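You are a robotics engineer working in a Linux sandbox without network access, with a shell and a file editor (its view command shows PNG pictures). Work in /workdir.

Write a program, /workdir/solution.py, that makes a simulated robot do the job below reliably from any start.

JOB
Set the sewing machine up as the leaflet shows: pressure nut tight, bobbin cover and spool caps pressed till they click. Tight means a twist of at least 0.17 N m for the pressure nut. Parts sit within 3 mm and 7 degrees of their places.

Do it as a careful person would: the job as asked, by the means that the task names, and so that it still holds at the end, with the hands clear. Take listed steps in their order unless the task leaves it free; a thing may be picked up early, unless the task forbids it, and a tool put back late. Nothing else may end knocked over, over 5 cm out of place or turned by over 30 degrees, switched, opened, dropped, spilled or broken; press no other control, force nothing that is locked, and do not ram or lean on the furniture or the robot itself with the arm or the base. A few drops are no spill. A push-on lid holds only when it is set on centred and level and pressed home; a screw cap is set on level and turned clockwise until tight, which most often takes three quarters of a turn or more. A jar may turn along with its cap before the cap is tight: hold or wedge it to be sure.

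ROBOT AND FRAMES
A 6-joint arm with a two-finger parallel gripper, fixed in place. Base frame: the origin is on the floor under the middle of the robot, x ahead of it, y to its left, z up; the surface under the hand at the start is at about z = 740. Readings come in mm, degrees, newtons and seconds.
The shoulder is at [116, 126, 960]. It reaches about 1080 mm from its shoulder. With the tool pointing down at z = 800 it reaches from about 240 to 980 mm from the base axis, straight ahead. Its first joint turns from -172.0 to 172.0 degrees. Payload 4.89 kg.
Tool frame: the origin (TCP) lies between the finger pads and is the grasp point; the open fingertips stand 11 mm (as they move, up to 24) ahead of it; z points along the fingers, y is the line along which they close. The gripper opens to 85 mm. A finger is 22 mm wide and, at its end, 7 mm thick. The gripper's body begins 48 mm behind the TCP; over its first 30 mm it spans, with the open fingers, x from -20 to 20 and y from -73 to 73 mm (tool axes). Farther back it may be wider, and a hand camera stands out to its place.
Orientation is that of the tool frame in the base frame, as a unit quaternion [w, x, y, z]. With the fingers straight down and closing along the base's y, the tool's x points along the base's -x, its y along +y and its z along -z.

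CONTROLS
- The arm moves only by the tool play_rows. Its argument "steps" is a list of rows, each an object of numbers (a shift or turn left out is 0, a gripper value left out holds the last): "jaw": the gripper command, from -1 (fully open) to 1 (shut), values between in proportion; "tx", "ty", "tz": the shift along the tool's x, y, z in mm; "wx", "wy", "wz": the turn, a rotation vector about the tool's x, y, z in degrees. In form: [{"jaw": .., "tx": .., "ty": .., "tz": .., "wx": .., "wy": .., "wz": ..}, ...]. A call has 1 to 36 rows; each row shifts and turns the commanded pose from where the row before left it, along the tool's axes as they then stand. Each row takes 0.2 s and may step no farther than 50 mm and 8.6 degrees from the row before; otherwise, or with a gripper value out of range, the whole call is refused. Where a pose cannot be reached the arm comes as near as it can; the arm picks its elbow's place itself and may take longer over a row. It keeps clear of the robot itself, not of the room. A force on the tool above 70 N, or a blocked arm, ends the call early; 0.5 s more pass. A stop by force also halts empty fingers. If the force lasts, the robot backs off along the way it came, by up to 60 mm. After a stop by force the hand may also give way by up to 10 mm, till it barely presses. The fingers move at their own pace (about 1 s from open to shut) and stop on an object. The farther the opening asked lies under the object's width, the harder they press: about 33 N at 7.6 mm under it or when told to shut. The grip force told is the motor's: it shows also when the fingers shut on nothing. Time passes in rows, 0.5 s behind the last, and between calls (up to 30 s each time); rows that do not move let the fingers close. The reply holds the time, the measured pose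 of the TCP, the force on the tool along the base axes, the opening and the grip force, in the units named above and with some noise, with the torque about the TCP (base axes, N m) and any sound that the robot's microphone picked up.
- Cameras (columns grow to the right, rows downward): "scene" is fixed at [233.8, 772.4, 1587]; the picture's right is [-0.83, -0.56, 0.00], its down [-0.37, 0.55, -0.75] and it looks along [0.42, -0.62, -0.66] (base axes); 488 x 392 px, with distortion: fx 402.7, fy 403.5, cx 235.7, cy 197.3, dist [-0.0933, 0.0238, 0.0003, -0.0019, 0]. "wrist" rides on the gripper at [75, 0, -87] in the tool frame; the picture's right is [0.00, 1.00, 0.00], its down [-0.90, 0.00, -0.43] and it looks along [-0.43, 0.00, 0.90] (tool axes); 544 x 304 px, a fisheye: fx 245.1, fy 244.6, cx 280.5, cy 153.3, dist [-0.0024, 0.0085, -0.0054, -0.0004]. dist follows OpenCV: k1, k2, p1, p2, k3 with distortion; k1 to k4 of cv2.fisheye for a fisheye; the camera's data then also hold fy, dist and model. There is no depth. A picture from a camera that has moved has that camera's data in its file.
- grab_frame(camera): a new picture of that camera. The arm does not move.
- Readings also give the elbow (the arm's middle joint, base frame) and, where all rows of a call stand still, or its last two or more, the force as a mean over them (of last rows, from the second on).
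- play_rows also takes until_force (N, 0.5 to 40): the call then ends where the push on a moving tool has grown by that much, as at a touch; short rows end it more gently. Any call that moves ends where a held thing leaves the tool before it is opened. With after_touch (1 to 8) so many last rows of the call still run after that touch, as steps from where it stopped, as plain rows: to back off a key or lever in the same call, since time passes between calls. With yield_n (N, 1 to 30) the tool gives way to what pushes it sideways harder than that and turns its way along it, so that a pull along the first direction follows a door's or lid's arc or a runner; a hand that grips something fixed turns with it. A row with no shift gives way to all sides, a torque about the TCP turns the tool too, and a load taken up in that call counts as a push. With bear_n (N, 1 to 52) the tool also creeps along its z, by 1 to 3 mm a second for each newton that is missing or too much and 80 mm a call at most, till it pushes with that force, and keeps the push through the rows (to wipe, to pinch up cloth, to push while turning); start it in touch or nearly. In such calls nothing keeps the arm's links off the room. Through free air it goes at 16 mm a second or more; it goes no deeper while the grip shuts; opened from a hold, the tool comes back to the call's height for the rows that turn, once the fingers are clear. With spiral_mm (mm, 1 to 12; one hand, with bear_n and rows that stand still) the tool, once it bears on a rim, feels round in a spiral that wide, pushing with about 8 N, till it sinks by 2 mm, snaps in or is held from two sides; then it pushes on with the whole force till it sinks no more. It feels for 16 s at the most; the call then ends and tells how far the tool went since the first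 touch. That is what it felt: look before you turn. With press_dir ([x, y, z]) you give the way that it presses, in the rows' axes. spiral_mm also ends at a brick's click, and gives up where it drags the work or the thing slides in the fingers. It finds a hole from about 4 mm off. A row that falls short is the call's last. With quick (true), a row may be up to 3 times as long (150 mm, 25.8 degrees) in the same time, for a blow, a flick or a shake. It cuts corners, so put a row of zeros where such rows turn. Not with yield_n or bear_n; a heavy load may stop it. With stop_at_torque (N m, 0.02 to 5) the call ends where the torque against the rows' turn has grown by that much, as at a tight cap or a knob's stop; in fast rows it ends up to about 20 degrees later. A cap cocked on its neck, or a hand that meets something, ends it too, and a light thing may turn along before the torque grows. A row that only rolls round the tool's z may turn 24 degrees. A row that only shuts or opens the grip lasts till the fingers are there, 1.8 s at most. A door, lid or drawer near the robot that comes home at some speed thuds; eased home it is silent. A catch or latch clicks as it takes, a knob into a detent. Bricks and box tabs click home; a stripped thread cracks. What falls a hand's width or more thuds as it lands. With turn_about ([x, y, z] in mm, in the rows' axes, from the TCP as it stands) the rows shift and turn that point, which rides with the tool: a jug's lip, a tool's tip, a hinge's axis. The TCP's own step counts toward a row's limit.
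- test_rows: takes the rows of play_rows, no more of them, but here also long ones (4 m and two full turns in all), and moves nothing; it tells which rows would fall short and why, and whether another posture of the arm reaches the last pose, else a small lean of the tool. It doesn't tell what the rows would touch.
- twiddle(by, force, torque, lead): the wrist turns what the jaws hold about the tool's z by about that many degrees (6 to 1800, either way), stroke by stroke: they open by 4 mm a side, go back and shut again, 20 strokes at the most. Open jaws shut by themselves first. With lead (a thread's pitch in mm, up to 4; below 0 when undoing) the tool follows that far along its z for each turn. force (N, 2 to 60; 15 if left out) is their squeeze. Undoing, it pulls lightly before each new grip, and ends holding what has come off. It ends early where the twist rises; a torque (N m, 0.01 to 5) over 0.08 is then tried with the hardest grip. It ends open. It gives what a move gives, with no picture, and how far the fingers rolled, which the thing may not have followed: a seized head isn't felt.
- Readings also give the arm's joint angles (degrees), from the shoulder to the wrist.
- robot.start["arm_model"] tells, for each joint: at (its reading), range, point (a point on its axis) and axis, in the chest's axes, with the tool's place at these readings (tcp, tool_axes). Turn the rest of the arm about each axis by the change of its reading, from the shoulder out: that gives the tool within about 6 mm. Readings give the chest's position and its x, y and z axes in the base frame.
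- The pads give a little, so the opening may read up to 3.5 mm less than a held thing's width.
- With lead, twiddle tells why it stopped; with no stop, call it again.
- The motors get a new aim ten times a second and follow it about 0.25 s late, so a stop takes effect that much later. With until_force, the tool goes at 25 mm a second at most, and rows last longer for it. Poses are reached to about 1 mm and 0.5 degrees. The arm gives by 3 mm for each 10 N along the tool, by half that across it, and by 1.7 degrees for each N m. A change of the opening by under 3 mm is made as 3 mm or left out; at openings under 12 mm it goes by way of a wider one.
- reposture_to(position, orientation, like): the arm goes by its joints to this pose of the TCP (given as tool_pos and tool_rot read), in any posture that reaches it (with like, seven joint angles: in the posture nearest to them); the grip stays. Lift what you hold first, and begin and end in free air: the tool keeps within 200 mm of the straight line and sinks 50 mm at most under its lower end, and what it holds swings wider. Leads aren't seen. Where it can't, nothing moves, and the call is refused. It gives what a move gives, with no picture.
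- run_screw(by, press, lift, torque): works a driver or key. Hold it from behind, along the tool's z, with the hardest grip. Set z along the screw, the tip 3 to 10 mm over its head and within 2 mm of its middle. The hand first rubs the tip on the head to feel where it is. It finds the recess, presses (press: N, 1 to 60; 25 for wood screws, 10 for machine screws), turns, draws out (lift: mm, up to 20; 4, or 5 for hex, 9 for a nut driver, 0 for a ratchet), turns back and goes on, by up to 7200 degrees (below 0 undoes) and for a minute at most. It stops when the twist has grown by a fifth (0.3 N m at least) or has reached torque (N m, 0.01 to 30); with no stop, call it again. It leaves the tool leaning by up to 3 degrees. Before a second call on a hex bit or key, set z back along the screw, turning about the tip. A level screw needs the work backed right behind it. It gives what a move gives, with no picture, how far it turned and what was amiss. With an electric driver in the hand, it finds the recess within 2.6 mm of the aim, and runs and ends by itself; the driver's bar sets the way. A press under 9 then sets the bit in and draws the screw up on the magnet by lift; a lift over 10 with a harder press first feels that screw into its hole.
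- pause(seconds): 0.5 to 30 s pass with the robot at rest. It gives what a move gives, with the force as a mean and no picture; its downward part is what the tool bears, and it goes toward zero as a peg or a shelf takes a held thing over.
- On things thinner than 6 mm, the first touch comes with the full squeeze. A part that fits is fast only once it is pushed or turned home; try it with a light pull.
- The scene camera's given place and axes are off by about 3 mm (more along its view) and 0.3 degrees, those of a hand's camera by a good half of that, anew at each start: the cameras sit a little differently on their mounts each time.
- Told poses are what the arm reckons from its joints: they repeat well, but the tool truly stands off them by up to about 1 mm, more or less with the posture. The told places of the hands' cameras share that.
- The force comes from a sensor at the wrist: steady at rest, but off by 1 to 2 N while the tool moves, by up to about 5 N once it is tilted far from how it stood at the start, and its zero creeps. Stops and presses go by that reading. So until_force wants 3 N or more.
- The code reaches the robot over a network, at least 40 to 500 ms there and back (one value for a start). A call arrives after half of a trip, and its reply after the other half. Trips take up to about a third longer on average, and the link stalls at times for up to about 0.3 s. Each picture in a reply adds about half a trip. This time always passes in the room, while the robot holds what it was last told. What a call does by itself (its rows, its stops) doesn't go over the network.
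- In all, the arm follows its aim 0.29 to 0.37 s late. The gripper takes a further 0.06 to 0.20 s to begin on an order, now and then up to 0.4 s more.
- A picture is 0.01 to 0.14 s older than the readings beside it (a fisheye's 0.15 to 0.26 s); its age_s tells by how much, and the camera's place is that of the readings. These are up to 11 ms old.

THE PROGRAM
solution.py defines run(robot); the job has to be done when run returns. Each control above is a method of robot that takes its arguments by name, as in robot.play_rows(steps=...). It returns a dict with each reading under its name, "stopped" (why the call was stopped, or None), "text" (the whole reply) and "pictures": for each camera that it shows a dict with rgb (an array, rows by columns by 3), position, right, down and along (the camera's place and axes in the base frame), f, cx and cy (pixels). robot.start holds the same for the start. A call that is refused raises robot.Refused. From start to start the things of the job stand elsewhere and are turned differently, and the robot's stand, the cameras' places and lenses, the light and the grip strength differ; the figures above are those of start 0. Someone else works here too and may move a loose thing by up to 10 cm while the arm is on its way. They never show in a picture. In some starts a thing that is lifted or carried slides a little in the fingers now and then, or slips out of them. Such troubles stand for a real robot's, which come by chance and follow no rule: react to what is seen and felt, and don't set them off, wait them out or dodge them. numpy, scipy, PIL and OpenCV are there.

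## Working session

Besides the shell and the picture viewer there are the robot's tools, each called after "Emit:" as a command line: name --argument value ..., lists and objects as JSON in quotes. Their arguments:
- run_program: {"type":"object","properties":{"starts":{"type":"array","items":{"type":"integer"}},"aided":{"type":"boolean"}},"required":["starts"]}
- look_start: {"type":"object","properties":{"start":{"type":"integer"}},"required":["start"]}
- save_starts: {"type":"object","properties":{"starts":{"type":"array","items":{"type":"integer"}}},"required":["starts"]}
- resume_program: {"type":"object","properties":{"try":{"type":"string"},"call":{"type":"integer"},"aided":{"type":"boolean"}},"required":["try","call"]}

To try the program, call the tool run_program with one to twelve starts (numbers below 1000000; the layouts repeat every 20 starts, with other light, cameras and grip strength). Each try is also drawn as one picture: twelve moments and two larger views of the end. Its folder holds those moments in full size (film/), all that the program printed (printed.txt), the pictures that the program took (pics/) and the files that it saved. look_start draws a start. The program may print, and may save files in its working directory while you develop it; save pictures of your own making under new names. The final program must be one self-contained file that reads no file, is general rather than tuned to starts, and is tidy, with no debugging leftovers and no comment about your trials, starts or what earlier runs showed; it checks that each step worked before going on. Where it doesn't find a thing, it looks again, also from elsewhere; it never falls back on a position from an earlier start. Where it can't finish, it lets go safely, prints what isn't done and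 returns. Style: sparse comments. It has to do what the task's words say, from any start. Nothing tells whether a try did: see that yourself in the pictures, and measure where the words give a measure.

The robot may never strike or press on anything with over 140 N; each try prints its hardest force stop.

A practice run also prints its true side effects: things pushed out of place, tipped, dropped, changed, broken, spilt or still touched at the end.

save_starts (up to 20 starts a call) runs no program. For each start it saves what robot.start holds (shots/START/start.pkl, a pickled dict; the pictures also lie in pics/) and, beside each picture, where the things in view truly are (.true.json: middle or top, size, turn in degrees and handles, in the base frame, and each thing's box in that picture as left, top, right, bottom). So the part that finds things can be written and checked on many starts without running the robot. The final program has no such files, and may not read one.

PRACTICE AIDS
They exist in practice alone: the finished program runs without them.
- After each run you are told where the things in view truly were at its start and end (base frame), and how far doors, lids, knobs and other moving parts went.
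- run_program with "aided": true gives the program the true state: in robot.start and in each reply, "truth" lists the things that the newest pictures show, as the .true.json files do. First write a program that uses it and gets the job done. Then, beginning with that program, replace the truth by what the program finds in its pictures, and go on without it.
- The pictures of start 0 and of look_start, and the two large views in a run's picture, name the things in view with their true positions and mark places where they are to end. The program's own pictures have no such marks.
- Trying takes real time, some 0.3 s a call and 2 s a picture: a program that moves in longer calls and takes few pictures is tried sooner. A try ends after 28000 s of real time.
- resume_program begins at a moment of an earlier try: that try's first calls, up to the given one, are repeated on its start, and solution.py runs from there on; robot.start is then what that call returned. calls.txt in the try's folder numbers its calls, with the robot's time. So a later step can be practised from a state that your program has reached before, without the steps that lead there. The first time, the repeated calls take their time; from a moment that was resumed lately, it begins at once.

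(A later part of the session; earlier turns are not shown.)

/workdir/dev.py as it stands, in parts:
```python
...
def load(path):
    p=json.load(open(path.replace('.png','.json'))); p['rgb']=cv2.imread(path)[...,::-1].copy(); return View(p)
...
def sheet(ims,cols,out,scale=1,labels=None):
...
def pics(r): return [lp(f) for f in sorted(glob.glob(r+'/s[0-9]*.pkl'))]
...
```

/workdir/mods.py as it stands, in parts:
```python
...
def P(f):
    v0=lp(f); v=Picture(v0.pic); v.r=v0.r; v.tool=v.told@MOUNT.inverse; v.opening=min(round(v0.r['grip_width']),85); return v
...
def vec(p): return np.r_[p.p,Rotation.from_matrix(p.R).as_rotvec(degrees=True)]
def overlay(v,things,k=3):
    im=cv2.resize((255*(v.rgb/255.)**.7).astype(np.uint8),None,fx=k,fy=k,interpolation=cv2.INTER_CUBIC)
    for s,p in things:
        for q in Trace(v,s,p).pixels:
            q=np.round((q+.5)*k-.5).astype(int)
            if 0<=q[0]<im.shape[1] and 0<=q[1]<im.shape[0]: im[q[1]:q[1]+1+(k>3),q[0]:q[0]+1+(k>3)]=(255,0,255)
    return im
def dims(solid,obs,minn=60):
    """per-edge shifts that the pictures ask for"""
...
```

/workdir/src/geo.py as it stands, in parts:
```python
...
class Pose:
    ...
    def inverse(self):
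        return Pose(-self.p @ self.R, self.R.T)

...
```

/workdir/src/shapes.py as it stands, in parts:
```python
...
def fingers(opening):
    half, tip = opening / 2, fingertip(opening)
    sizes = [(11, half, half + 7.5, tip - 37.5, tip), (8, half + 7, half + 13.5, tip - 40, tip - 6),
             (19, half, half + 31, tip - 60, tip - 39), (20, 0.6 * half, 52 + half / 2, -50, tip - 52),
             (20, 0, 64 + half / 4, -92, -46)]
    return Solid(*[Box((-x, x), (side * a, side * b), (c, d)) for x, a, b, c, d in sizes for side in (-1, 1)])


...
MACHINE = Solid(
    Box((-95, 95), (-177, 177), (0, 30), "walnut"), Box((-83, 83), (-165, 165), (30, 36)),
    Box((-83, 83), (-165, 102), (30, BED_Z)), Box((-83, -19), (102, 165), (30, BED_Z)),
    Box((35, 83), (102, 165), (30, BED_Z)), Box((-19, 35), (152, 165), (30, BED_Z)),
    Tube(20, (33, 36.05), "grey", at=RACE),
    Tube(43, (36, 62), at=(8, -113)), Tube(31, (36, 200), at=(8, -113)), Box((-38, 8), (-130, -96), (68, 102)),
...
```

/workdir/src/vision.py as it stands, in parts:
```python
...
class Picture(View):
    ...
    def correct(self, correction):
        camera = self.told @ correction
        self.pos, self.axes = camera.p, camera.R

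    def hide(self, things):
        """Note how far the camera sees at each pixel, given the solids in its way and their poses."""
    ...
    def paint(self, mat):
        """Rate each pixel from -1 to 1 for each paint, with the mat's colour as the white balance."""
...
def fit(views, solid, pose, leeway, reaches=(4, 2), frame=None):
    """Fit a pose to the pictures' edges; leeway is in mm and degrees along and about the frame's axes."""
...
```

```bash
cd /workdir && grep -v '^   pic' runs/012_start22/log.txt | sed -n '12,250p' | cut -c1-260
```

```text
   .30 t42 [625.2, -238.8, 964.9] F [0.6, 0.4, 0.1] w 85.1 0.0  
   .33 t46 [570.9, 111.1, 963.4] F [0.3, -0.5, 0.3] w 85.1 0.1  
  > calibrated [-0.95 -0.59 -0.57 -0.11  0.03  0.19] [683.35 110.1  750.02  -0.     0.     0.01] [682.96 110.32 750.09  -0.     0.    -0.02] 0.77
  > leaflet [205.38 304.62  -9.96] [0.55]
  > stock spool felt [ 598.2 -134.8  760.8] tilt 0.0 score 0.94 TRUE off [-0.2 -0.2  0.2] tilt 0
  > stock spool felt [ 598.3 -204.8  760.8] tilt 0.0 score 0.92 TRUE off [-0.3 -0.2  0.2] tilt 0
  > stock pressure nut [598.3 503.  757. ] tilt 0.0 score 0.76 TRUE off [-0.3  0.  -0. ] tilt 0
  > stock pink spool [ 809.7 -294.1  771.5] tilt 0.0 score 0.66 TRUE off [-0.7  0.1 -0.5] tilt 0
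  > stock bobbin case [528.8 437.9 754.3] tilt 47.4 score 0.62 TRUE off [-0.8  0.1  0.7] tilt 45
  > stock teal spool [ 801.  -160.1  771.5] tilt 0.0 score 0.59 TRUE off [-0.   0.1 -0.5] tilt 0
  > stock spool cap [ 601.1 -256.9  757.5] tilt 0.0 score 0.77 TRUE off [-0.1 -0.1 -0.5] tilt 0
  > stock spool cap [ 711.4 -149.6  757.5] tilt 0.0 score 0.77 TRUE off [-0.4 -0.4 -0.5] tilt 0
  > stock bobbin cover [687.1 424.9 762.8] tilt 12.3 score 0.74 TRUE off [-0.1  0.1  0.2] tilt 11
  > stock empty bobbin [712.2 319.9 755.9] tilt 0.0 score 0.72 TRUE off [-0.2  0.1  0.1] tilt 0
  > stock full bobbin [540.5 374.4 755.5] tilt 7.0 score 0.67 TRUE off [-0.5  0.6  0.5] tilt 0
  > stock spool pin [ 723.9 -275.1  786. ] tilt 0.0 score 0.55 TRUE off [-0.9  0.1 -0. ] tilt 0
  > stock spool pin [ 643.7 -275.2  786. ] tilt 0.0 score 0.35 TRUE off [-0.7  0.2 -0. ] tilt 0
  > stock presser spring [721.  529.5 760. ] tilt 0.0 score 0.38 TRUE off [-1.  -0.5 -0. ] tilt 0
  > STEP bobbin case
   .36 t60 [528.3, 438.4, 825.0] F [-0.5, 0.3, -0.1] w 85.1 0.0  
  > seen bobbin case [527.6 440.1 751.2] tilt 46.3 score 0.62 TRUE off [ 0.4 -2.1  3.8] tilt 45
   .39 t67 [479.0, 440.6, 797.2] F [-1.8, -1.4, 0.4] w 46.5 0.0  
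  > seen bobbin case [528.1 438.  754.3] tilt 45.7 score 0.71 TRUE off [-0.1 -0.   0.7] tilt 45
  > plan [  0.     0.    31.53   0.   180.     0.  ] 46 False 45.71
   .41 t70 [481.4, 438.5, 800.5] F [-2.2, -1.0, 0.1] w 46.5 0.1  
   .42 t73 [511.3, 438.1, 771.1] F [-1.8, -1.0, 0.6] w 46.5 0.1  
   .43 t75 [511.1, 438.2, 771.1] F [-1.4, -1.3, 0.9] w 32.0 22.1  
   .44 t77 [511.3, 438.1, 795.9] F [-2.3, -1.5, 0.0] w 32.0 22.2  
   .46 t84 [584.1, 424.5, 803.0] F [-0.1, 0.0, -0.5] w 31.5 17.5  
   .47 t89 [584.0, 424.7, 780.4] F [0.3, -0.1, 0.4] w 31.5 17.5 stopped in row 22: touch 
   .48 t90 [583.9, 424.7, 780.4] F [0.1, 0.4, 0.1] w 36.8 0.0  
   .49 t92 [584.2, 424.6, 822.3] F [-0.5, -0.3, -0.2] w 36.8 0.0  
   .51 t98 [584.0, 425.0, 825.5] F [-0.4, -0.3, -0.4] w 85.1 0.1  
  > seen bobbin case [584.  424.5 757. ] tilt 0.0 score 0.82 TRUE off [ 0.  -0.5 -0. ] tilt 0
   .54 t105 [573.9, 418.4, 823.3] F [-0.5, -0.4, -0.1] w 46.5 0.1  
  > seen bobbin case [583.8 424.6 757. ] tilt 0.0 score 0.81 TRUE off [ 0.2 -0.6 -0. ] tilt 0
  > plan [   2.1     0.     31.33   -0.   -169.     -0.  ] 46 True 11.0
   .56 t109 [573.8, 418.5, 822.1] F [-0.8, -1.1, 0.0] w 46.5 0.1  
   .57 t112 [580.4, 422.4, 781.2] F [-0.7, -0.1, 0.3] w 46.5 0.1  
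   .58 t114 [580.4, 422.4, 781.4] F [-0.7, -0.5, 0.4] w 31.5 19.2  
   .59 t116 [581.2, 422.8, 805.9] F [-0.3, -0.4, -0.4] w 31.5 19.6  
   .61 t124 [691.3, 241.2, 840.3] F [0.2, 0.0, 0.5] w 31.5 19.1  
  > held x bobbin case [691.3 238.  816. ] tilt 0.5 score 0.38 [-0.47 -0.05 -0.  ] [0.39] TRUE off [ 0.7 -1.  -1. ] tilt 1
  > held z bobbin case [691.3 237.6 815.5] tilt 0.5 score 0.38 [ 0.   -0.05 -0.52] TRUE off [ 0.7 -0.6 -0.5] tilt 1
  > held r bobbin case [691.3 237.7 815.8] tilt 1.3 score 0.33 TRUE off [ 0.7 -0.7 -0.8] tilt 1
  > machine [ 0.15 -0.77 -0.  ] 0.81 0.82
   .63 t126 [690.8, 240.0, 825.2] F [0.2, 0.4, -0.1] w 31.5 18.6  
   .64 t129 [691.1, 239.9, 812.5] F [0.1, -0.3, 0.0] w 31.5 19.3  
  > lowered 31.24
   .65 t131 [691.1, 239.9, 812.5] F [0.3, 0.2, 0.1] w 36.8 0.0  
   .66 t132 [691.4, 240.1, 835.0] F [0.2, -0.2, -0.4] w 36.8 0.1  
   .68 t134 [691.1, 253.7, 837.8] F [1.0, -0.1, -0.4] w 84.9 0.0  
  > machine [-0.12 -0.87  0.  ] 0.9 0.9
  > seated bobbin case [691.  235.7 779.1] tilt 0.0 score 0.62 -0.5 TRUE off [-0.   1.3 -0.1] tilt 0
  > STEP full bobbin
   .71 t142 [540.7, 374.2, 825.2] F [0.3, -0.2, 0.6] w 84.9 0.0  
  > seen full bobbin [540.1 375.6 755.9] tilt 0.0 score 0.75 TRUE off [-0.1 -0.6  0.1] tilt 0
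   .74 t147 [529.9, 369.1, 821.6] F [-0.1, -0.2, -0.1] w 34.7 0.0  
  > seen full bobbin [540.1 375.7 755.9] tilt 0.0 score 0.77 TRUE off [-0.1 -0.7  0.1] tilt 0
  > plan [   1.72    0.     30.53   -0.   -169.     -0.  ] 34.6 True 11.0
   .76 t151 [530.0, 369.1, 821.6] F [-0.6, -0.5, 0.1] w 34.7 0.0  
   .77 t154 [536.7, 373.5, 780.3] F [-0.9, -0.4, 0.1] w 34.7 0.1  
   .78 t157 [536.7, 373.4, 780.3] F [-1.0, -0.1, 0.2] w 20.5 17.5  
   .79 t159 [536.5, 373.2, 804.8] F [-0.7, 0.0, -0.4] w 20.5 17.9  
   .81 t165 [689.9, 238.9, 837.7] F [0.3, -0.4, 0.2] w 20.5 17.6  
  > held x full bobbin [691.7 235.3 813.4] tilt 0.2 score 0.75 [ 0.3  -0.02  0.  ] [0.73] TRUE off [ 0.3  0.7 -0.4] tilt 0
  > held z full bobbin [691.5 235.5 813.7] tilt 0.2 score 0.72 [ 0.   -0.02  0.3 ] TRUE off [ 0.5  0.5 -0.7] tilt 0
  > held r full bobbin [691.4 235.8 814. ] tilt 1.9 score 0.67 TRUE off [ 0.6  0.2 -1. ] tilt 0
  > machine [0.7  0.74 0.  ] 0.88 0.89
   .83 t167 [689.8, 240.3, 823.9] F [0.2, -0.1, 0.2] w 20.5 17.3  
   .84 t171 [689.6, 240.4, 813.3] F [-0.1, 0.5, 0.4] w 20.5 17.4  
  > lowered 32.9
   .85 t172 [689.7, 240.4, 813.4] F [0.2, -0.1, 0.3] w 25.5 0.0  
   .86 t173 [689.9, 240.4, 833.6] F [0.0, 0.0, -0.6] w 25.5 0.0  
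   .88 t176 [691.7, 253.6, 838.4] F [0.6, -0.2, -0.1] w 85.1 0.0  
  > machine [-0.49 -0.62  0.  ] 0.89 0.89
  > seated full bobbin [691.2 235.8 779.9] tilt 0.0 score 0.73 -1.0 TRUE off [-0.2  1.2  0.1] tilt 0
  > STEP bobbin cover
   .91 t183 [687.1, 424.5, 833.6] F [-0.2, -0.1, 0.4] w 85.1 0.0  
  > not there
  > seen bobbin cover [686.4 425.4 763.5] tilt 12.7 score 0.81 TRUE off [ 0.6 -0.4 -0.5] tilt 11
   .94 t187 [672.9, 426.5, 827.3] F [-0.5, -0.4, 0.0] w 40.5 0.0  
  > not there
  > seen bobbin cover [617.2 448.6 756.5] tilt 0.0 score 0.91 TRUE off [-0.2 -0.6 -0.5] tilt 0
   .97 t190 [607.9, 455.5, 822.9] F [0.2, -0.1, 0.0] w 40.5 0.1  
  > seen bobbin cover [616.9 448.7 756.5] tilt 0.0 score 0.84 TRUE off [ 0.1 -0.7 -0.5] tilt 0
  > plan [   2.1     0.     31.81   -0.   -169.     -0.  ] 40 True 11.0
   .99 t192 [608.5, 456.8, 822.7] F [-0.2, -0.3, 0.0] w 40.5 0.0  
   .100 t196 [613.7, 451.6, 782.0] F [-0.4, 0.0, 0.3] w 40.5 0.1  
   .101 t198 [613.7, 451.5, 782.1] F [0.0, 0.1, 0.0] w 26.0 28.3  
   .102 t200 [614.7, 451.1, 807.1] F [0.1, 0.0, -1.0] w 26.0 27.7  
   .104 t206 [691.1, 240.0, 843.6] F [0.4, -0.1, -0.1] w 26.0 28.3  
  > held x bobbin cover [690.7 237.3 818.3] tilt 0.1 score 0.68 [-0.93 -0.02 -0.  ] [0.57] TRUE off [ 0.3 -0.3 -0.3] tilt 0
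  > held z bobbin cover [690.7 236.3 817.2] tilt 0.1 score 0.67 [-0.01 -0.02 -1.11] TRUE off [0.3 0.7 0.8] tilt 0
  > held r bobbin cover [690.7 236.3 817.2] tilt 0.5 score 0.62 TRUE off [0.3 0.7 0.8] tilt 0
  > machine [-0.19  0.31  0.  ] 0.85 0.85
   .106 t208 [691.6, 238.5, 829.1] F [0.2, 0.1, -0.1] w 26.0 28.3  
   .107 t211 [692.0, 238.7, 823.2] F [0.2, 0.5, 0.0] w 26.0 28.1 stopped in row 11: touch 
  > lowered 41.5
   .108 t213 [691.6, 238.8, 842.5] F [0.4, 0.0, -0.7] w 26.0 27.9  
   .110 t214 [691.2, 239.6, 842.2] F [0.8, -0.1, -0.8] w 26.0 27.9  
  > held x bobbin cover [690.8 237.8 817.2] tilt 0.6 score 0.57 [-1.01  0.07 -0.  ] [0.52] TRUE off [ 0.2 -1.8 -1.2] tilt 1
  > held z bobbin cover [690.8 236.8 815.7] tilt 0.6 score 0.64 [ 0.    0.11 -1.53] TRUE off [ 0.2 -0.8  0.3] tilt 1
  > held r bobbin cover [690.8 235.5 814.9] tilt 14.0 score 0.53 TRUE off [0.2 0.5 1.1] tilt 1
  > machine [0.08 0.1  0.  ] 0.84 0.84
   .112 t216 [690.9, 238.6, 830.5] F [0.0, 0.2, 0.3] w 26.0 28.3  
   .113 t219 [690.6, 238.5, 822.9] F [0.2, 0.2, 0.4] w 26.0 27.8 stopped in row 12: touch 
   .114 t229 [690.5, 238.9, 820.3] F [1.1, 1.3, 1.3] w 26.0 27.7 stopped in row 3: it sank and bears again, or is held from two sides {'the tool went since the first touch': [-0.5, -0.7, -0.2]}
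   .115 t230 [690.4, 239.0, 820.3] F [0.4, 0.4, 1.1] w 26.0 27.3  
   .116 t231 [690.4, 239.0, 820.2] F [0.4, 0.2, 2.8] w 26.0 28.8  
  > lowered 36.93
   .117 t235 [690.7, 239.7, 815.8] F [-8.2, -0.5, 30.9] w 26.0 28.3  {'heard': 'snap'}
  > pushed 32.53
   .118 t237 [690.6, 239.6, 815.8] F [0.5, -0.4, 0.8] w 30.8 0.0  
   .119 t239 [691.3, 238.8, 823.2] F [0.0, 0.2, -0.5] w 30.8 0.1  
   .121 t241 [691.2, 253.2, 851.9] F [0.5, -0.6, 0.3] w 84.9 0.0  
  > machine [ 0.35 -0.56 -0.  ] 0.64 0.64
  > seated bobbin cover [691.5 235.6 792.6] tilt 0.0 score 0.79 -1.0 TRUE off [-0.5  1.4  0.4] tilt 0
  > STEP presser spring
   .124 t246 [722.0, 528.7, 830.6] F [0.2, 0.2, 0.5] w 84.9 0.1  
  > seen presser spring [720.4 529.3 760. ] tilt 0.0 score 0.62 TRUE off [-0.4 -0.3 -0. ] tilt 0
   .127 t250 [721.7, 529.6, 821.7] F [0.0, 0.4, 0.3] w 26.5 0.1  
  > seen presser spring [720.2 529.5 760. ] tilt 0.0 score 0.58 TRUE off [-0.2 -0.5 -0. ] tilt 0
  > plan [  0.    0.   29.5   0.  180.    0. ] 26 True 0.0
   .129 t252 [720.6, 529.2, 821.8] F [0.3, -0.4, 0.3] w 26.5 0.0  
   .130 t255 [719.8, 529.0, 780.1] F [-0.5, 0.2, 0.8] w 26.0 0.0  
   .131 t257 [719.9, 529.0, 780.3] F [0.2, -0.1, 0.5] w 11.5 19.1  
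   .132 t259 [719.9, 529.0, 804.7] F [0.7, 0.0, -0.7] w 11.5 19.1  
   .134 t264 [691.9, 167.8, 1046.5] F [0.4, 0.2, -0.3] w 11.5 19.9  
  > held x presser spring [ 691.4  168.2 1027.2] tilt 0.4 score 0.32 [-0.12 -0.01 -0.  ] [0.32] TRUE off [ 0.6 -0.2 -1.2] tilt 1
  > held z presser spring [ 691.5  168.2 1027. ] tilt 0.4 score 0.29 [-0.   -0.01 -0.19] TRUE off [ 0.5 -0.2 -1. ] tilt 1
  > held r presser spring [ 691.7  168.2 1025.2] tilt 8.4 score 0.29 TRUE off [ 0.3 -0.2  0.8] tilt 1
  > machine [-0.47  2.14  0.01] 0.75 0.76
   .136 t266 [690.9, 169.5, 1032.9] F [0.0, 0.1, 0.6] w 11.5 19.2  
   .137 t269 [691.6, 169.4, 1021.3] F [0.0, 0.5, 0.4] w 11.5 19.7  
   .138 t272 [691.6, 169.3, 992.3] F [0.0, -0.1, 0.5] w 11.5 19.6  
  > lowered 212.72
   .139 t274 [691.6, 169.3, 992.4] F [0.0, -0.1, 0.3] w 16.8 0.2  
   .140 t275 [691.4, 169.4, 1039.6] F [-0.4, 0.2, -0.4] w 16.8 0.0  
   .142 t277 [691.4, 169.3, 1037.2] F [-0.3, 0.3, 0.4] w 85.1 0.0  
  > machine [-0.27 -0.24  0.  ] 0.7 0.7
  > seated presser spring [690.7 169.6 972.1] tilt 0.0 score 0.41 2.0 TRUE off [ 1.3 -0.6 -0.1] tilt 0
   .145 t281 [691.5, 169.3, 1036.7] F [-0.1, 0.1, -0.3] w 85.1 0.2  
  > machine [ 0.46 -0.31  0.  ] 0.63 0.63
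  > seated presser spring [691.2 169.2 972.1] tilt 0.0 score 0.37 1.5 TRUE off [ 0.8 -0.2 -0.1] tilt 0
  > STEP pressure nut
   .148 t286 [597.4, 503.8, 829.2] F [0.1, -0.1, 0.6] w 85.1 0.0  
  > seen pressure nut [598.5 503.4 757. ] tilt 0.0 score 0.84 TRUE off [-0.5 -0.4 -0. ] tilt 0
   .151 t290 [598.7, 503.3, 818.3] F [0.0, 0.2, 0.1] w 39.1 0.2  
  > seen pressure nut [598.2 503.5 757. ] tilt 0.0 score 0.83 TRUE off [-0.2 -0.5 -0. ] tilt 0
  > plan [  0.     0.    27.08   0.   180.     0.  ] 38.8 True 0.0
   .153 t292 [598.5, 503.3, 818.2] F [-0.5, 0.7, 0.3] w 39.1 0.1  
   .154 t295 [598.2, 503.4, 777.1] F [-0.4, 0.2, 0.3] w 39.1 0.0  
   .155 t297 [598.3, 503.4, 777.3] F [0.0, -0.3, 0.8] w 24.8 22.3  
   .156 t299 [598.5, 503.5, 802.3] F [-0.2, 0.4, -0.5] w 24.8 21.9  
   .158 t303 [690.9, 169.1, 1044.6] F [0.1, 0.5, -0.4] w 24.8 21.3  
  > held x pressure nut [ 691.   169.3 1024.4] tilt 0.4 score 0.71 [ 0.31  0.03 -0.  ] [0.7] TRUE off [-0.  -0.3 -0.4] tilt 0
  > held z pressure nut [ 690.7  169.3 1024.8] tilt 0.4 score 0.68 [0.   0.03 0.32] TRUE off [ 0.3 -0.3 -0.8] tilt 0
  > held r pressure nut [ 691.   169.3 1023.8] tilt 3.4 score 0.67 TRUE off [ 0.  -0.3  0.2] tilt 0
  > machine [-0.2   0.31  0.  ] 0.75 0.75
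   .160 t305 [690.9, 169.2, 1030.1] F [0.0, 0.0, 0.0] w 24.8 21.3  
   .161 t309 [691.1, 169.4, 1018.6] F [-0.3, -0.5, -0.1] w 24.4 21.1  
   .162 t310 [691.1, 169.0, 1017.4] F [-0.5, 0.2, -0.3] w 24.4 21.4  
  > lowered 240.24
   .163 t363 [690.4, 168.6, 1016.5] F [0.1, 0.3, 0.0] w 37.5 0.1  {'fingers rolled': 720.0, 'strokes': 6}
  > twiddle time: 362.9 | tool_pos: [690.4, 168.6, 1016.5] | tool_rot: [-0.002, -0.127, 0.992, 0.008] | contact_force: [0.1, 0.3, 0.0] | mean force: [0.07, 0.1, 0.19] | moment: [-0.05, 0.03, 0.02] | grip_width: 37.5 | grip_force: 0.1 | joint angles: [2.8, 21.9
   .164 t416 [691.1, 168.4, 1015.3] F [0.3, 0.4, 0.1] w 37.5 0.1  {'fingers rolled': 720.0, 'strokes': 6}
  > twiddle time: 416.4 | tool_pos: [691.1, 168.4, 1015.3] | tool_rot: [-0.009, -0.127, 0.992, 0.015] | contact_force: [0.3, 0.4, 0.1] | mean force: [0.02, 0.29, -0.1] | moment: [-0.06, 0.06, 0.02] | grip_width: 37.5 | grip_force: 0.1 | joint angles: [2.5, 22.
   .165 t469 [691.6, 168.3, 1013.3] F [-0.1, -0.1, -0.1] w 37.5 0.1  {'fingers rolled': 720.0, 'strokes': 6}
  > twiddle time: 469.2 | tool_pos: [691.6, 168.3, 1013.3] | tool_rot: [-0.013, -0.128, 0.991, 0.02] | contact_force: [-0.1, -0.1, -0.1] | mean force: [-0.48, 0.11, -0.21] | moment: [-0.01, 0.01, 0.02] | grip_width: 37.5 | grip_force: 0.1 | joint angles: [2.3,
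   .166 t495 [691.8, 168.4, 1013.3] F [-0.3, -0.3, 0.2] w 37.5 0.0 the twist at the wrist rose to the torque asked for {'fingers rolled': 162.0, 'strokes': 4}
  > twiddle time: 495.3 | tool_pos: [691.8, 168.4, 1013.3] | tool_rot: [-0.014, -0.162, 0.986, 0.02] | contact_force: [-0.3, -0.3, 0.2] | mean force: [-0.2, -0.04, 0.22] | moment: [0.04, -0.02, 0.04] | grip_width: 37.5 | grip_force: 0.0 | joint angles: [2.3, 2
   .167 t497 [691.8, 168.4, 1013.3] F [-0.2, 0.0, 0.7] w 29.7 0.0  
   .168 t498 [691.4, 168.4, 1035.1] F [-0.1, 0.0, -0.5] w 29.7 0.1  
   .170 t500 [690.9, 169.2, 1050.9] F [0.2, 0.3, -0.4] w 85.1 0.0  
  > machine [0.09 0.01 0.  ] 0.77 0.77
  > seated pressure nut [691.1 169.6 989.1] tilt 0.0 score 0.71 1.0 TRUE off [-0.1 -0.6 -0.1] tilt 0
  > STEP empty bobbin
   .173 t507 [691.3, 317.6, 822.1] F [-0.7, -0.2, 0.2] w 85.1 0.0  
  > seen empty bobbin [712.4 320.6 755.9] tilt 0.0 score 0.70 TRUE off [-0.4 -0.6  0.1] tilt 0
   .176 t513 [717.8, 340.5, 816.1] F [-0.1, -0.2, -0.1] w 35.2 0.1  
  > seen empty bobbin [712.  320.5 755.9] tilt 0.0 score 0.75 TRUE off [-0.  -0.5  0.1] tilt 0
  > plan [ -3.42   0.    27.7    0.   160.     0.  ] 34.6 True 20.0
   .178 t516 [717.7, 340.5, 816.0] F [0.6, 0.1, 0.6] w 35.2 0.0  
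   .179 t519 [713.8, 326.1, 777.4] F [0.9, 0.5, 1.0] w 35.2 0.0  
   .180 t521 [713.8, 326.1, 777.3] F [0.8, 0.3, 0.8] w 20.5 21.8  
   .181 t523 [713.6, 326.2, 802.1] F [0.5, -0.1, -0.3] w 20.5 21.2  
   .183 t530 [696.8, -10.1, 1030.0] F [0.9, 0.2, 1.1] w 20.5 22.0  
  > held x empty bobbin [ 690.8  -10.2 1008.8] tilt 0.4 score 0.47 [ 0.5   0.05 -0.  ] [0.34] TRUE off [-0.8  0.2  0.2] tilt 1
  > held z empty bobbin [ 690.3  -10.2 1010.7] tilt 0.4 score 0.43 [0.01 0.03 1.9 ] TRUE off [-0.3  0.2 -1.7] tilt 1
  > held r empty bobbin [ 690.9  -10.2 1014.4] tilt 14.6 score 0.40 TRUE off [-0.9  0.2 -5.4] tilt 1
  > machine [ 0.33 -0.5  -0.  ] 0.77 0.77
   .185 t532 [697.5, -11.1, 1015.2] F [0.6, 0.4, 0.8] w 20.5 21.4  
   .186 t536 [697.4, -11.4, 1002.8] F [0.3, 0.5, 0.6] w 20.5 21.6  
   .187 t537 [697.3, -10.7, 994.4] F [0.5, 0.3, 0.2] w 20.5 21.9  
  > lowered 217.12
   .188 t540 [697.3, -10.9, 991.9] F [-1.2, 1.3, 14.4] w 20.5 21.9  
  > pushed 214.62
   .189 t542 [697.3, -10.9, 991.9] F [0.7, 0.5, 0.4] w 25.5 0.1  
   .190 t543 [697.4, -10.6, 1013.8] F [0.5, 0.2, -0.2] w 25.5 0.0  
   .192 t545 [691.5, -10.5, 1033.4] F [-0.1, 0.1, -0.2] w 85.1 0.1  
  > machine [-0.43  0.1   0.  ] 0.73 0.73
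  > seated empty bobbin [691.  -10.8 972.9] tilt 0.0 score 0.43 -1.0 TRUE off [ 0.  -0.2  0.1] tilt 0
  > STEP spool pin
   .195 t551 [723.1, -275.5, 882.1] F [-0.2, -0.2, 0.3] w 85.1 0.1  
  > seen spool pin [ 723.6 -273.9  786. ] tilt 0.0 score 0.57 TRUE off [-0.6 -1.1 -0. ] tilt 0
   .198 t555 [723.6, -273.9, 866.4] F [0.0, -0.2, 0.2] w 20.0 0.1  
  > seen spool pin [ 722.9 -274.8  786. ] tilt 0.0 score 0.42 TRUE off [ 0.1 -0.2 -0. ] tilt 0
  > plan [  0.     0.    74.45   0.   180.     0.  ] 20 True 0.01
   .200 t557 [722.8, -274.5, 866.4] F [0.6, -0.5, 0.2] w 20.0 0.1  
   .201 t560 [723.0, -274.6, 824.3] F [0.1, 0.2, 0.2] w 20.0 0.0  
   .202 t562 [723.0, -274.6, 824.4] F [0.3, 0.1, 0.1] w 5.5 27.5  
   .203 t564 [722.7, -274.4, 849.5] F [0.2, 0.0, -0.1] w 5.5 27.7  
   .205 t570 [689.9, 103.6, 1067.7] F [-0.2, -0.3, -0.2] w 5.5 27.3  
  > held x spool pin [ 689.8  103.4 1029.3] tilt 0.2 score 0.41 [ 0.08  0.17 -0.  ] [0.41] TRUE off [ 0.2 -0.4 -0.3] tilt 0
  > held z spool pin [ 689.7  103.4 1029.3] tilt 0.2 score 0.39 [ 0.    0.17 -0.03] TRUE off [ 0.3 -0.4 -0.3] tilt 0
  > held r spool pin [ 691.6  103.9 1031. ] tilt 5.8 score 0.39 TRUE off [-1.6 -0.9 -2. ] tilt 0
  > machine [0.1  0.06 0.  ] 0.77 0.77
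   .207 t572 [692.0, 102.6, 1052.7] F [0.1, -0.1, -0.1] w 5.5 27.1  
   .208 t576 [691.6, 102.6, 1041.7] F [-0.2, 0.0, 0.4] w 5.5 27.2  
   .209 t578 [691.9, 102.9, 1031.3] F [0.2, 0.5, 1.0] w 5.5 27.4  
  > lowered 206.78
   .210 t581 [692.1, 102.9, 1027.7] F [-2.0, 0.7, 19.8] w 5.5 27.6  
  > pushed 203.18
   .211 t583 [692.1, 102.9, 1027.7] F [0.0, 0.2, 0.1] w 10.8 0.1  
   .212 t585 [690.9, 102.6, 1069.2] F [-0.4, -0.1, -0.4] w 10.8 0.1  
   .214 t587 [691.9, 103.1, 1070.4] F [-0.3, 0.2, -0.1] w 0.0 23.3  
   .215 t588 [691.9, 103.1, 1070.4] F [-0.2, -0.3, -0.2] w 0.0 23.7  
   .216 t592 [691.7, 102.8, 1053.0] F [-0.3, 0.1, 0.7] w 0.0 19.2 stopped in row 14: touch 
   .217 t595 [692.4, 103.0, 1052.3] F [-0.5, -0.7, 39.5] w 0.0 19.1  
   .218 t596 [692.6, 102.8, 1052.6] F [-0.1, 0.1, 8.0] w 0.0 18.9  
  > pressed -0.72
   .219 t598 [692.1, 103.3, 1086.2] F [-0.1, -0.3, -0.6] w 0.0 23.2  
  > STEP spool pin
   .221 t603 [638.5, -274.8, 880.1] F [-0.1, -0.1, 0.4] w 84.9 0.1  
  > SETBACK the arm fell short
   .222 t604 [638.6, -274.8, 880.1] F [0.0, -0.1, 0.1] w 84.9 0.1  
   .224 t606 [643.7, -275.5, 881.2] F [-0.1, -0.3, 0.1] w 84.9 0.2  
  > seen spool pin [ 643.3 -275.   786. ] tilt 0.0 score 0.43 TRUE off [-0.3 -0.  -0. ] tilt 0
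```

View /workdir/runs/012_start22/film.png

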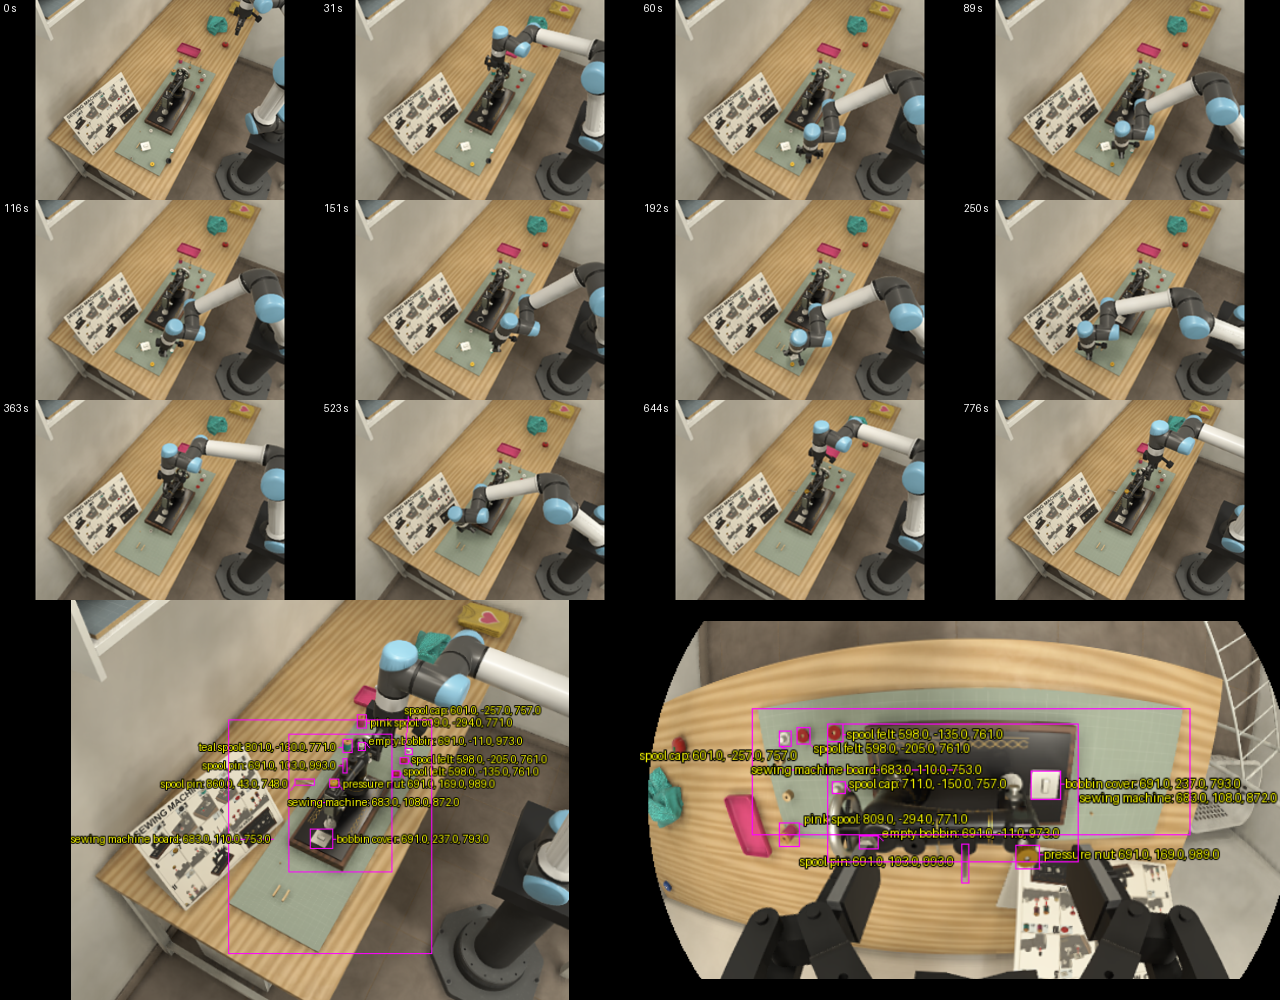

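```bash
cd /workdir && grep -v '^   pic' runs/012_start22/log.txt | sed -n '251,292p' | cut -c1-260; grep twiddle runs/012_start22/log.txt | tail -1; echo; grep -A22 'STEP bobbin cover' runs/012_start28/log.txt | cut -c1-200; grep -E 'held|machine|seated|lowered' runs/012_start28/log.txt
```

```text
   .227 t610 [643.4, -274.8, 866.4] F [-0.2, 0.3, 0.4] w 20.5 0.0  
  > seen spool pin [ 643.1 -275.2  786. ] tilt 0.0 score 0.37 TRUE off [-0.1  0.2 -0. ] tilt 0
  > plan [  0.     0.    74.45   0.   180.     0.  ] 20 True 0.04
   .229 t612 [643.4, -274.8, 866.4] F [-0.1, 0.2, 0.3] w 20.5 0.0  
   .230 t615 [643.5, -275.0, 824.8] F [-0.2, -0.1, 0.5] w 20.5 0.2  
   .231 t617 [643.6, -275.1, 824.8] F [-0.4, 0.0, 0.5] w 6.0 26.8  
   .232 t619 [643.6, -275.0, 849.3] F [0.3, 0.1, -0.3] w 6.0 27.3  
   .234 t625 [691.4, 44.3, 1069.2] F [0.5, -0.1, 0.3] w 6.0 26.5  
  > held x spool pin [ 691.7   44.8 1030.8] tilt 0.3 score 0.35 [ 0.49 -0.22  0.  ] [0.35] TRUE off [-0.7 -0.8 -0.8] tilt 0
  > held z spool pin [ 691.2   44.8 1032. ] tilt 0.3 score 0.33 [-0.   -0.21  1.21] TRUE off [-0.2 -0.8 -2. ] tilt 0
  > held r spool pin [ 692.9   44.8 1031.1] tilt 5.3 score 0.39 TRUE off [-1.9 -0.8 -1.1] tilt 0
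  > machine [0.02 0.11 0.  ] 0.76 0.76
   .237 t628 [694.1, 45.7, 1066.8] F [0.1, -0.1, 0.2] w 6.0 26.9  
  > held x spool pin [ 691.6   45.8 1029.1] tilt 0.6 score 0.28 [-0.24  0.23  0.  ] [0.34] TRUE off [-1.6  0.2 -1.1] tilt 5
  > held z spool pin [ 691.9   45.8 1028.9] tilt 0.6 score 0.27 [-0.    0.23 -0.2 ] TRUE off [-1.9  0.2 -0.9] tilt 5
  > held r spool pin [ 694.5   45.8 1028.6] tilt 8.3 score 0.27 TRUE off [-4.5  0.2 -0.6] tilt 5
  > machine [-0.03 -0.15  0.  ] 0.7 0.7
   .239 t630 [693.1, 45.2, 1053.0] F [0.3, 0.0, 0.2] w 6.0 27.0  
   .240 t633 [693.2, 44.9, 1045.5] F [0.7, 0.0, 0.7] w 6.0 27.0 stopped in row 12: touch 
  > lowered 221.32
   .241 t639 [693.7, 44.6, 1025.8] F [1.9, 1.2, 18.4] w 5.5 27.2  
  > pushed 201.62
   .242 t640 [693.8, 44.6, 1025.8] F [0.2, -0.3, 0.2] w 10.8 0.1  {'heard': 'thud'}
   .243 t642 [693.1, 44.3, 1067.9] F [0.2, 0.1, -0.4] w 10.8 0.1  
   .245 t644 [690.8, 45.2, 1068.8] F [0.4, 0.2, 0.5] w 0.0 23.8  
   .246 t646 [690.8, 45.1, 1068.8] F [0.5, 0.2, 0.4] w 0.0 23.3  
   .247 t649 [691.1, 45.0, 1049.4] F [0.4, 0.0, 0.1] w 0.0 23.4  
  > pressed -3.92
   .248 t651 [690.9, 45.0, 1087.5] F [0.1, 0.2, -0.2] w 0.0 22.8  
  > SETBACK the spool pin isn't in its place
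   .249 t652 [690.9, 45.0, 1087.4] F [-0.1, -0.1, -0.7] w 0.0 23.0  
   .251 t656 [616.3, 45.3, 905.2] F [-1.5, -0.6, 0.9] w 85.1 0.1  
   .254 t666 [644.9, -87.4, 875.6] F [-1.7, -0.3, 0.9] w 85.1 0.0  
  > seen spool pin [674.  -63.5 752.9] tilt 90.0 score 0.33 TRUE off [186.  106.5  -4.9] tilt 81
   .257 t669 [653.8, -98.0, 836.5] F [-1.7, -0.6, 0.3] w 85.1 0.0  
  > seen spool pin [635.9 -52.7 791.6] tilt 90.0 score 0.43
  > SETBACK the hand can't get at the spool pin
   .259 t672 [653.8, -98.0, 836.5] F [-1.7, -0.7, 0.4] w 85.1 0.0  
   .261 t680 [598.3, -45.9, 874.4] F [-1.0, -0.4, 0.4] w 85.1 0.2  
  > seen spool pin [603.3 -21.6 791.1] tilt 90.0 score 0.46
   .264 t686 [584.6, -32.4, 884.0] F [-0.7, -0.6, -0.1] w 85.1 0.0  
  > not there 0.5 0.36
  > twiddle time: 495.3 | tool_pos: [691.8, 168.4, 1013.3] | tool_rot: [-0.014, -0.162, 0.986, 0.02] | contact_force: [-0.3, -0.3, 0.2] | mean force: [-0.2, -0.04, 0.22] | moment: [0.04, -0.02, 0.04] | grip_width: 37.5 | grip_force: 0.0 | joint angles: [2.3, 22.8, 0.0, 81.0, 102.0, 88.0, -16.4] | elbow: [224.9, 14.0, 1352.0] | chest position: [0.1, 0.0, 959.9] | chest axes: [[1.0, 0.0, 0.0], [0.0, 1.0, 0.0], [0.0, 0.0, 1.0]] | fingers rolled: 162.0 | strokes: 4 | stopped: the twist at the wrist rose to the torque asked for

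  > STEP bobbin cover
   .77 t143 [826.7, -221.6, 827.0] F [-0.3, -0.2, 0.2] w 84.8 0.1  
   pic 21 cpu 29
  > not there
  > seen bobbin cover [ 827.8 -222.5  756.4] tilt 0.0 score 0.85 TRUE off [-0.8 -0.5 -0.4] tilt 0
   .80 t147 [820.0, -231.5, 822.3] F [-0.1, 0.5, 1.2] w 40.5 0.0  
   pic 22 cpu 30
  > not there
  > seen bobbin cover [ 827.6 -222.7  756.4] tilt 0.0 score 0.80 TRUE off [-0.6 -0.3 -0.4] tilt 0
   .83 t150 [820.0, -231.4, 822.3] F [-0.1, 0.7, 1.1] w 40.5 0.0  
   pic 23 cpu 31
  > not there
  > seen bobbin cover [ 827.7 -222.7  756.4] tilt 0.0 score 0.82 TRUE off [-0.7 -0.3 -0.4] tilt 0
   .86 t152 [818.8, -232.0, 822.4] F [0.0, 0.2, 0.7] w 40.5 0.1  
   pic 24 cpu 31
  > not there
  > seen bobbin cover [ 827.7 -222.7  756.4] tilt 0.0 score 0.82 TRUE off [-0.7 -0.3 -0.4] tilt 0
   .89 t155 [819.5, -231.5, 822.9] F [0.2, 0.3, 0.6] w 40.5 0.0  
   pic 25 cpu 32
  > not there
  > seen bobbin cover [ 827.6 -222.7  756.4] tilt 0.0 score 0.81 TRUE off [-0.6 -0.3 -0.4] tilt 0
   .92 t157 [819.6, -231.4, 822.9] F [0.2, 0.1, 0.6] w 40.5 0.0  
   pic 26 cpu 33
  > held x bobbin case [ 586.6 -390.5  814.7] tilt 0.2 score 0.33 [0.13 0.02 0.  ] [0.33] TRUE off [-0.6 -0.5  0.3] tilt 0
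  > held z bobbin case [ 586.6 -390.4  814.8] tilt 0.2 score 0.29 [0.   0.02 0.12] TRUE off [-0.6 -0.6  0.2] tilt 0
  > held r bobbin case [ 586.8 -390.3  815.1] tilt 2.0 score 0.27 TRUE off [-0.8 -0.7 -0.1] tilt 0
  > machine [ 0.13 -0.67 -0.  ] 0.78 0.78
  > lowered 31.81
  > machine [-0.06 -0.72 -0.  ] 0.79 0.79
  > seated bobbin case [ 585.1 -392.   779.1] tilt 0.0 score 0.61 -1.0 TRUE off [ 0.9 -0.  -0.1] tilt 0
  > held x full bobbin [ 584.7 -392.5  814.9] tilt 0.4 score 0.72 [0.91 0.01 0.  ] [0.57] TRUE off [0.3 0.5 0.1] tilt 1
  > held z full bobbin [ 584.9 -391.6  815.9] tilt 0.4 score 0.70 [0.   0.01 0.97] TRUE off [ 0.1 -0.4 -0.9] tilt 1
  > held r full bobbin [ 584.8 -391.9  815.8] tilt 3.1 score 0.65 TRUE off [ 0.2 -0.1 -0.8] tilt 1
  > machine [0.38 0.64 0.  ] 0.85 0.86
  > lowered 32.6
  > machine [-0.33 -0.74 -0.  ] 0.79 0.79
  > seated full bobbin [ 585.1 -392.1  780. ] tilt 0.0 score 0.64 -0.5 TRUE off [-0.1  0.1  0. ] tilt 0
```

```bash
cd /workdir && export OMP_NUM_THREADS=1 OPENBLAS_NUM_THREADS=1
cat >> mods.py <<'E'
def jobrun(r):
    """calibration and the pictures of a full run, with the log lines that follow each"""
    (c,b,m),mat,start=(lambda x:([Pose(*p) for p in x[0]],x[1],x[2]))(pickle.load(open(r+'/cal.pkl','rb')))
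    L={};n=0;step=None
    for l in open(r+'/log.txt'):
        if l.startswith('   pic'): n=int(l.split()[1]); L[n]=[step]
        elif l.startswith('  > STEP'): step=l[9:].strip()
        elif l.startswith('  >') and n: L[n].append(l[4:].strip())
    def view(n,more=()):
        v=P(r+'/s%03d.pkl'%n); v.correct(c); v.hide([(fingers(v.opening),v.tool),(MACHINE,m),*more]); v.paint(mat); return v
    return b,m,L,view,start
E
cat > t_m.py <<'E'
from mods import *
obs=[];ims=[]
for r in sorted(glob.glob('runs/012*')):
    b,m,L,view,_=jobrun(r)
    for n,ls in L.items():
        if any(l and l.startswith('machine') for l in ls):
            v=view(n); p=fit([v],MACHINE,m,(1,1,.01,.002,.002,.02),(3,2)); q=fit([v],MACHINE,m,(1,1,1,.002,.002,.2),(3,2))
            print(r[-2:],n,ls[0],ls[1][:6],vec(m.inverse@p)[[0,1]],vec(m.inverse@q)[[0,1,2,5]])
            if ls[0] in('bobbin case','full bobbin') and not ls[1].startswith('held'): obs.append((v,m))
            if r[-2:]=='22' and ls[0] in('full bobbin','bobbin cover') and len(ims)<4: ims.append(overlay(v,[(MACHINE,m)],3)[60:660,400:1300])
dims(MACHINE,obs,30); sheet(ims,2,'v/a.png')
E
python3 t_m.py
```

```text
22 17 bobbin case held x [ 0.17 -0.98] [ 0.3  -0.98 -0.1   0.05]
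22 18 bobbin case machin [ 0.03 -1.57] [ 0.01 -1.65 -0.11 -0.01]
22 21 full bobbin held x [ 0.73 -0.64] [ 0.67 -0.7  -0.25 -0.03]
22 22 full bobbin machin [ 0.17 -1.43] [ 0.16 -1.59 -0.3  -0.01]
22 26 bobbin cover held x [ 0.02 -0.72] [ 0.22 -0.83 -0.11  0.09]
22 27 bobbin cover held x [ 0.14 -0.71] [ 0.31 -0.68  0.07  0.07]
22 28 bobbin cover machin [ 0.58 -1.66] [ 0.5  -1.66  0.02 -0.04]
22 31 presser spring held x [-0.03  0.64] [ 0.23  0.36 -0.95  0.11]
22 32 presser spring machin [-0.3   0.19] [-0.12 -0.08 -0.75  0.11]
22 33 presser spring machin [ 0.27 -0.15] [ 0.41 -0.44 -0.71  0.01]
22 36 pressure nut held x [-0.01  0.28] [ 0.19 -0.06 -0.99  0.12]
22 37 pressure nut machin [0.09 0.25] [ 0.29 -0.09 -0.74  0.1 ]
22 40 empty bobbin held x [ 0.48 -0.32] [ 0.52 -0.23 -0.26  0.  ]
22 41 empty bobbin machin [-0.07 -0.14] [ 0.1   0.07 -0.62  0.08]
22 44 spool pin held x [ 0.1 -0.1] [ 0.25 -0.2  -0.92  0.12]
22 47 spool pin held x [ 0.09 -0.  ] [ 0.2   0.02 -0.39  0.04]
22 48 spool pin held x [ 0.09 -0.18] [ 0.13 -0.16 -0.26  0.02]
28 15 bobbin case held x [ 0.15 -0.71] [-0.07 -0.58  0.25 -0.1 ]
28 16 bobbin case machin [ 0.08 -1.2 ] [-0.15 -1.48 -0.41 -0.12]
28 19 full bobbin held x [ 0.41 -0.53] [ 0.4  -0.57 -0.14 -0.  ]
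28 20 full bobbin machin [ 0.09 -1.41] [-0.19 -1.48 -0.2  -0.14]
   0 x=-95.0 y=177.0 57 [ 0.73 -1.1 ] trust 0.38 rms 1.04
   0 x=-95.0 z=30.0 63 [0.03 0.02] trust 0.78 rms 0.44
   0 x=95.0 y=177.0 64 [-0.83 -1.11] trust 0.46 rms 0.36
   0 x=95.0 z=30.0 62 [0.22 0.17] trust 0.78 rms 0.25
   0 y=177.0 z=0.0 194 [-0.92  0.41] trust 0.50 rms 0.64
   0 y=177.0 z=30.0 200 [-0.26  0.24] trust 0.52 rms 0.92
   1 r=20.0 z=36.1 224 [-0.17  0.34  0.06 -0.38] trust 0.77 rms 0.20
```

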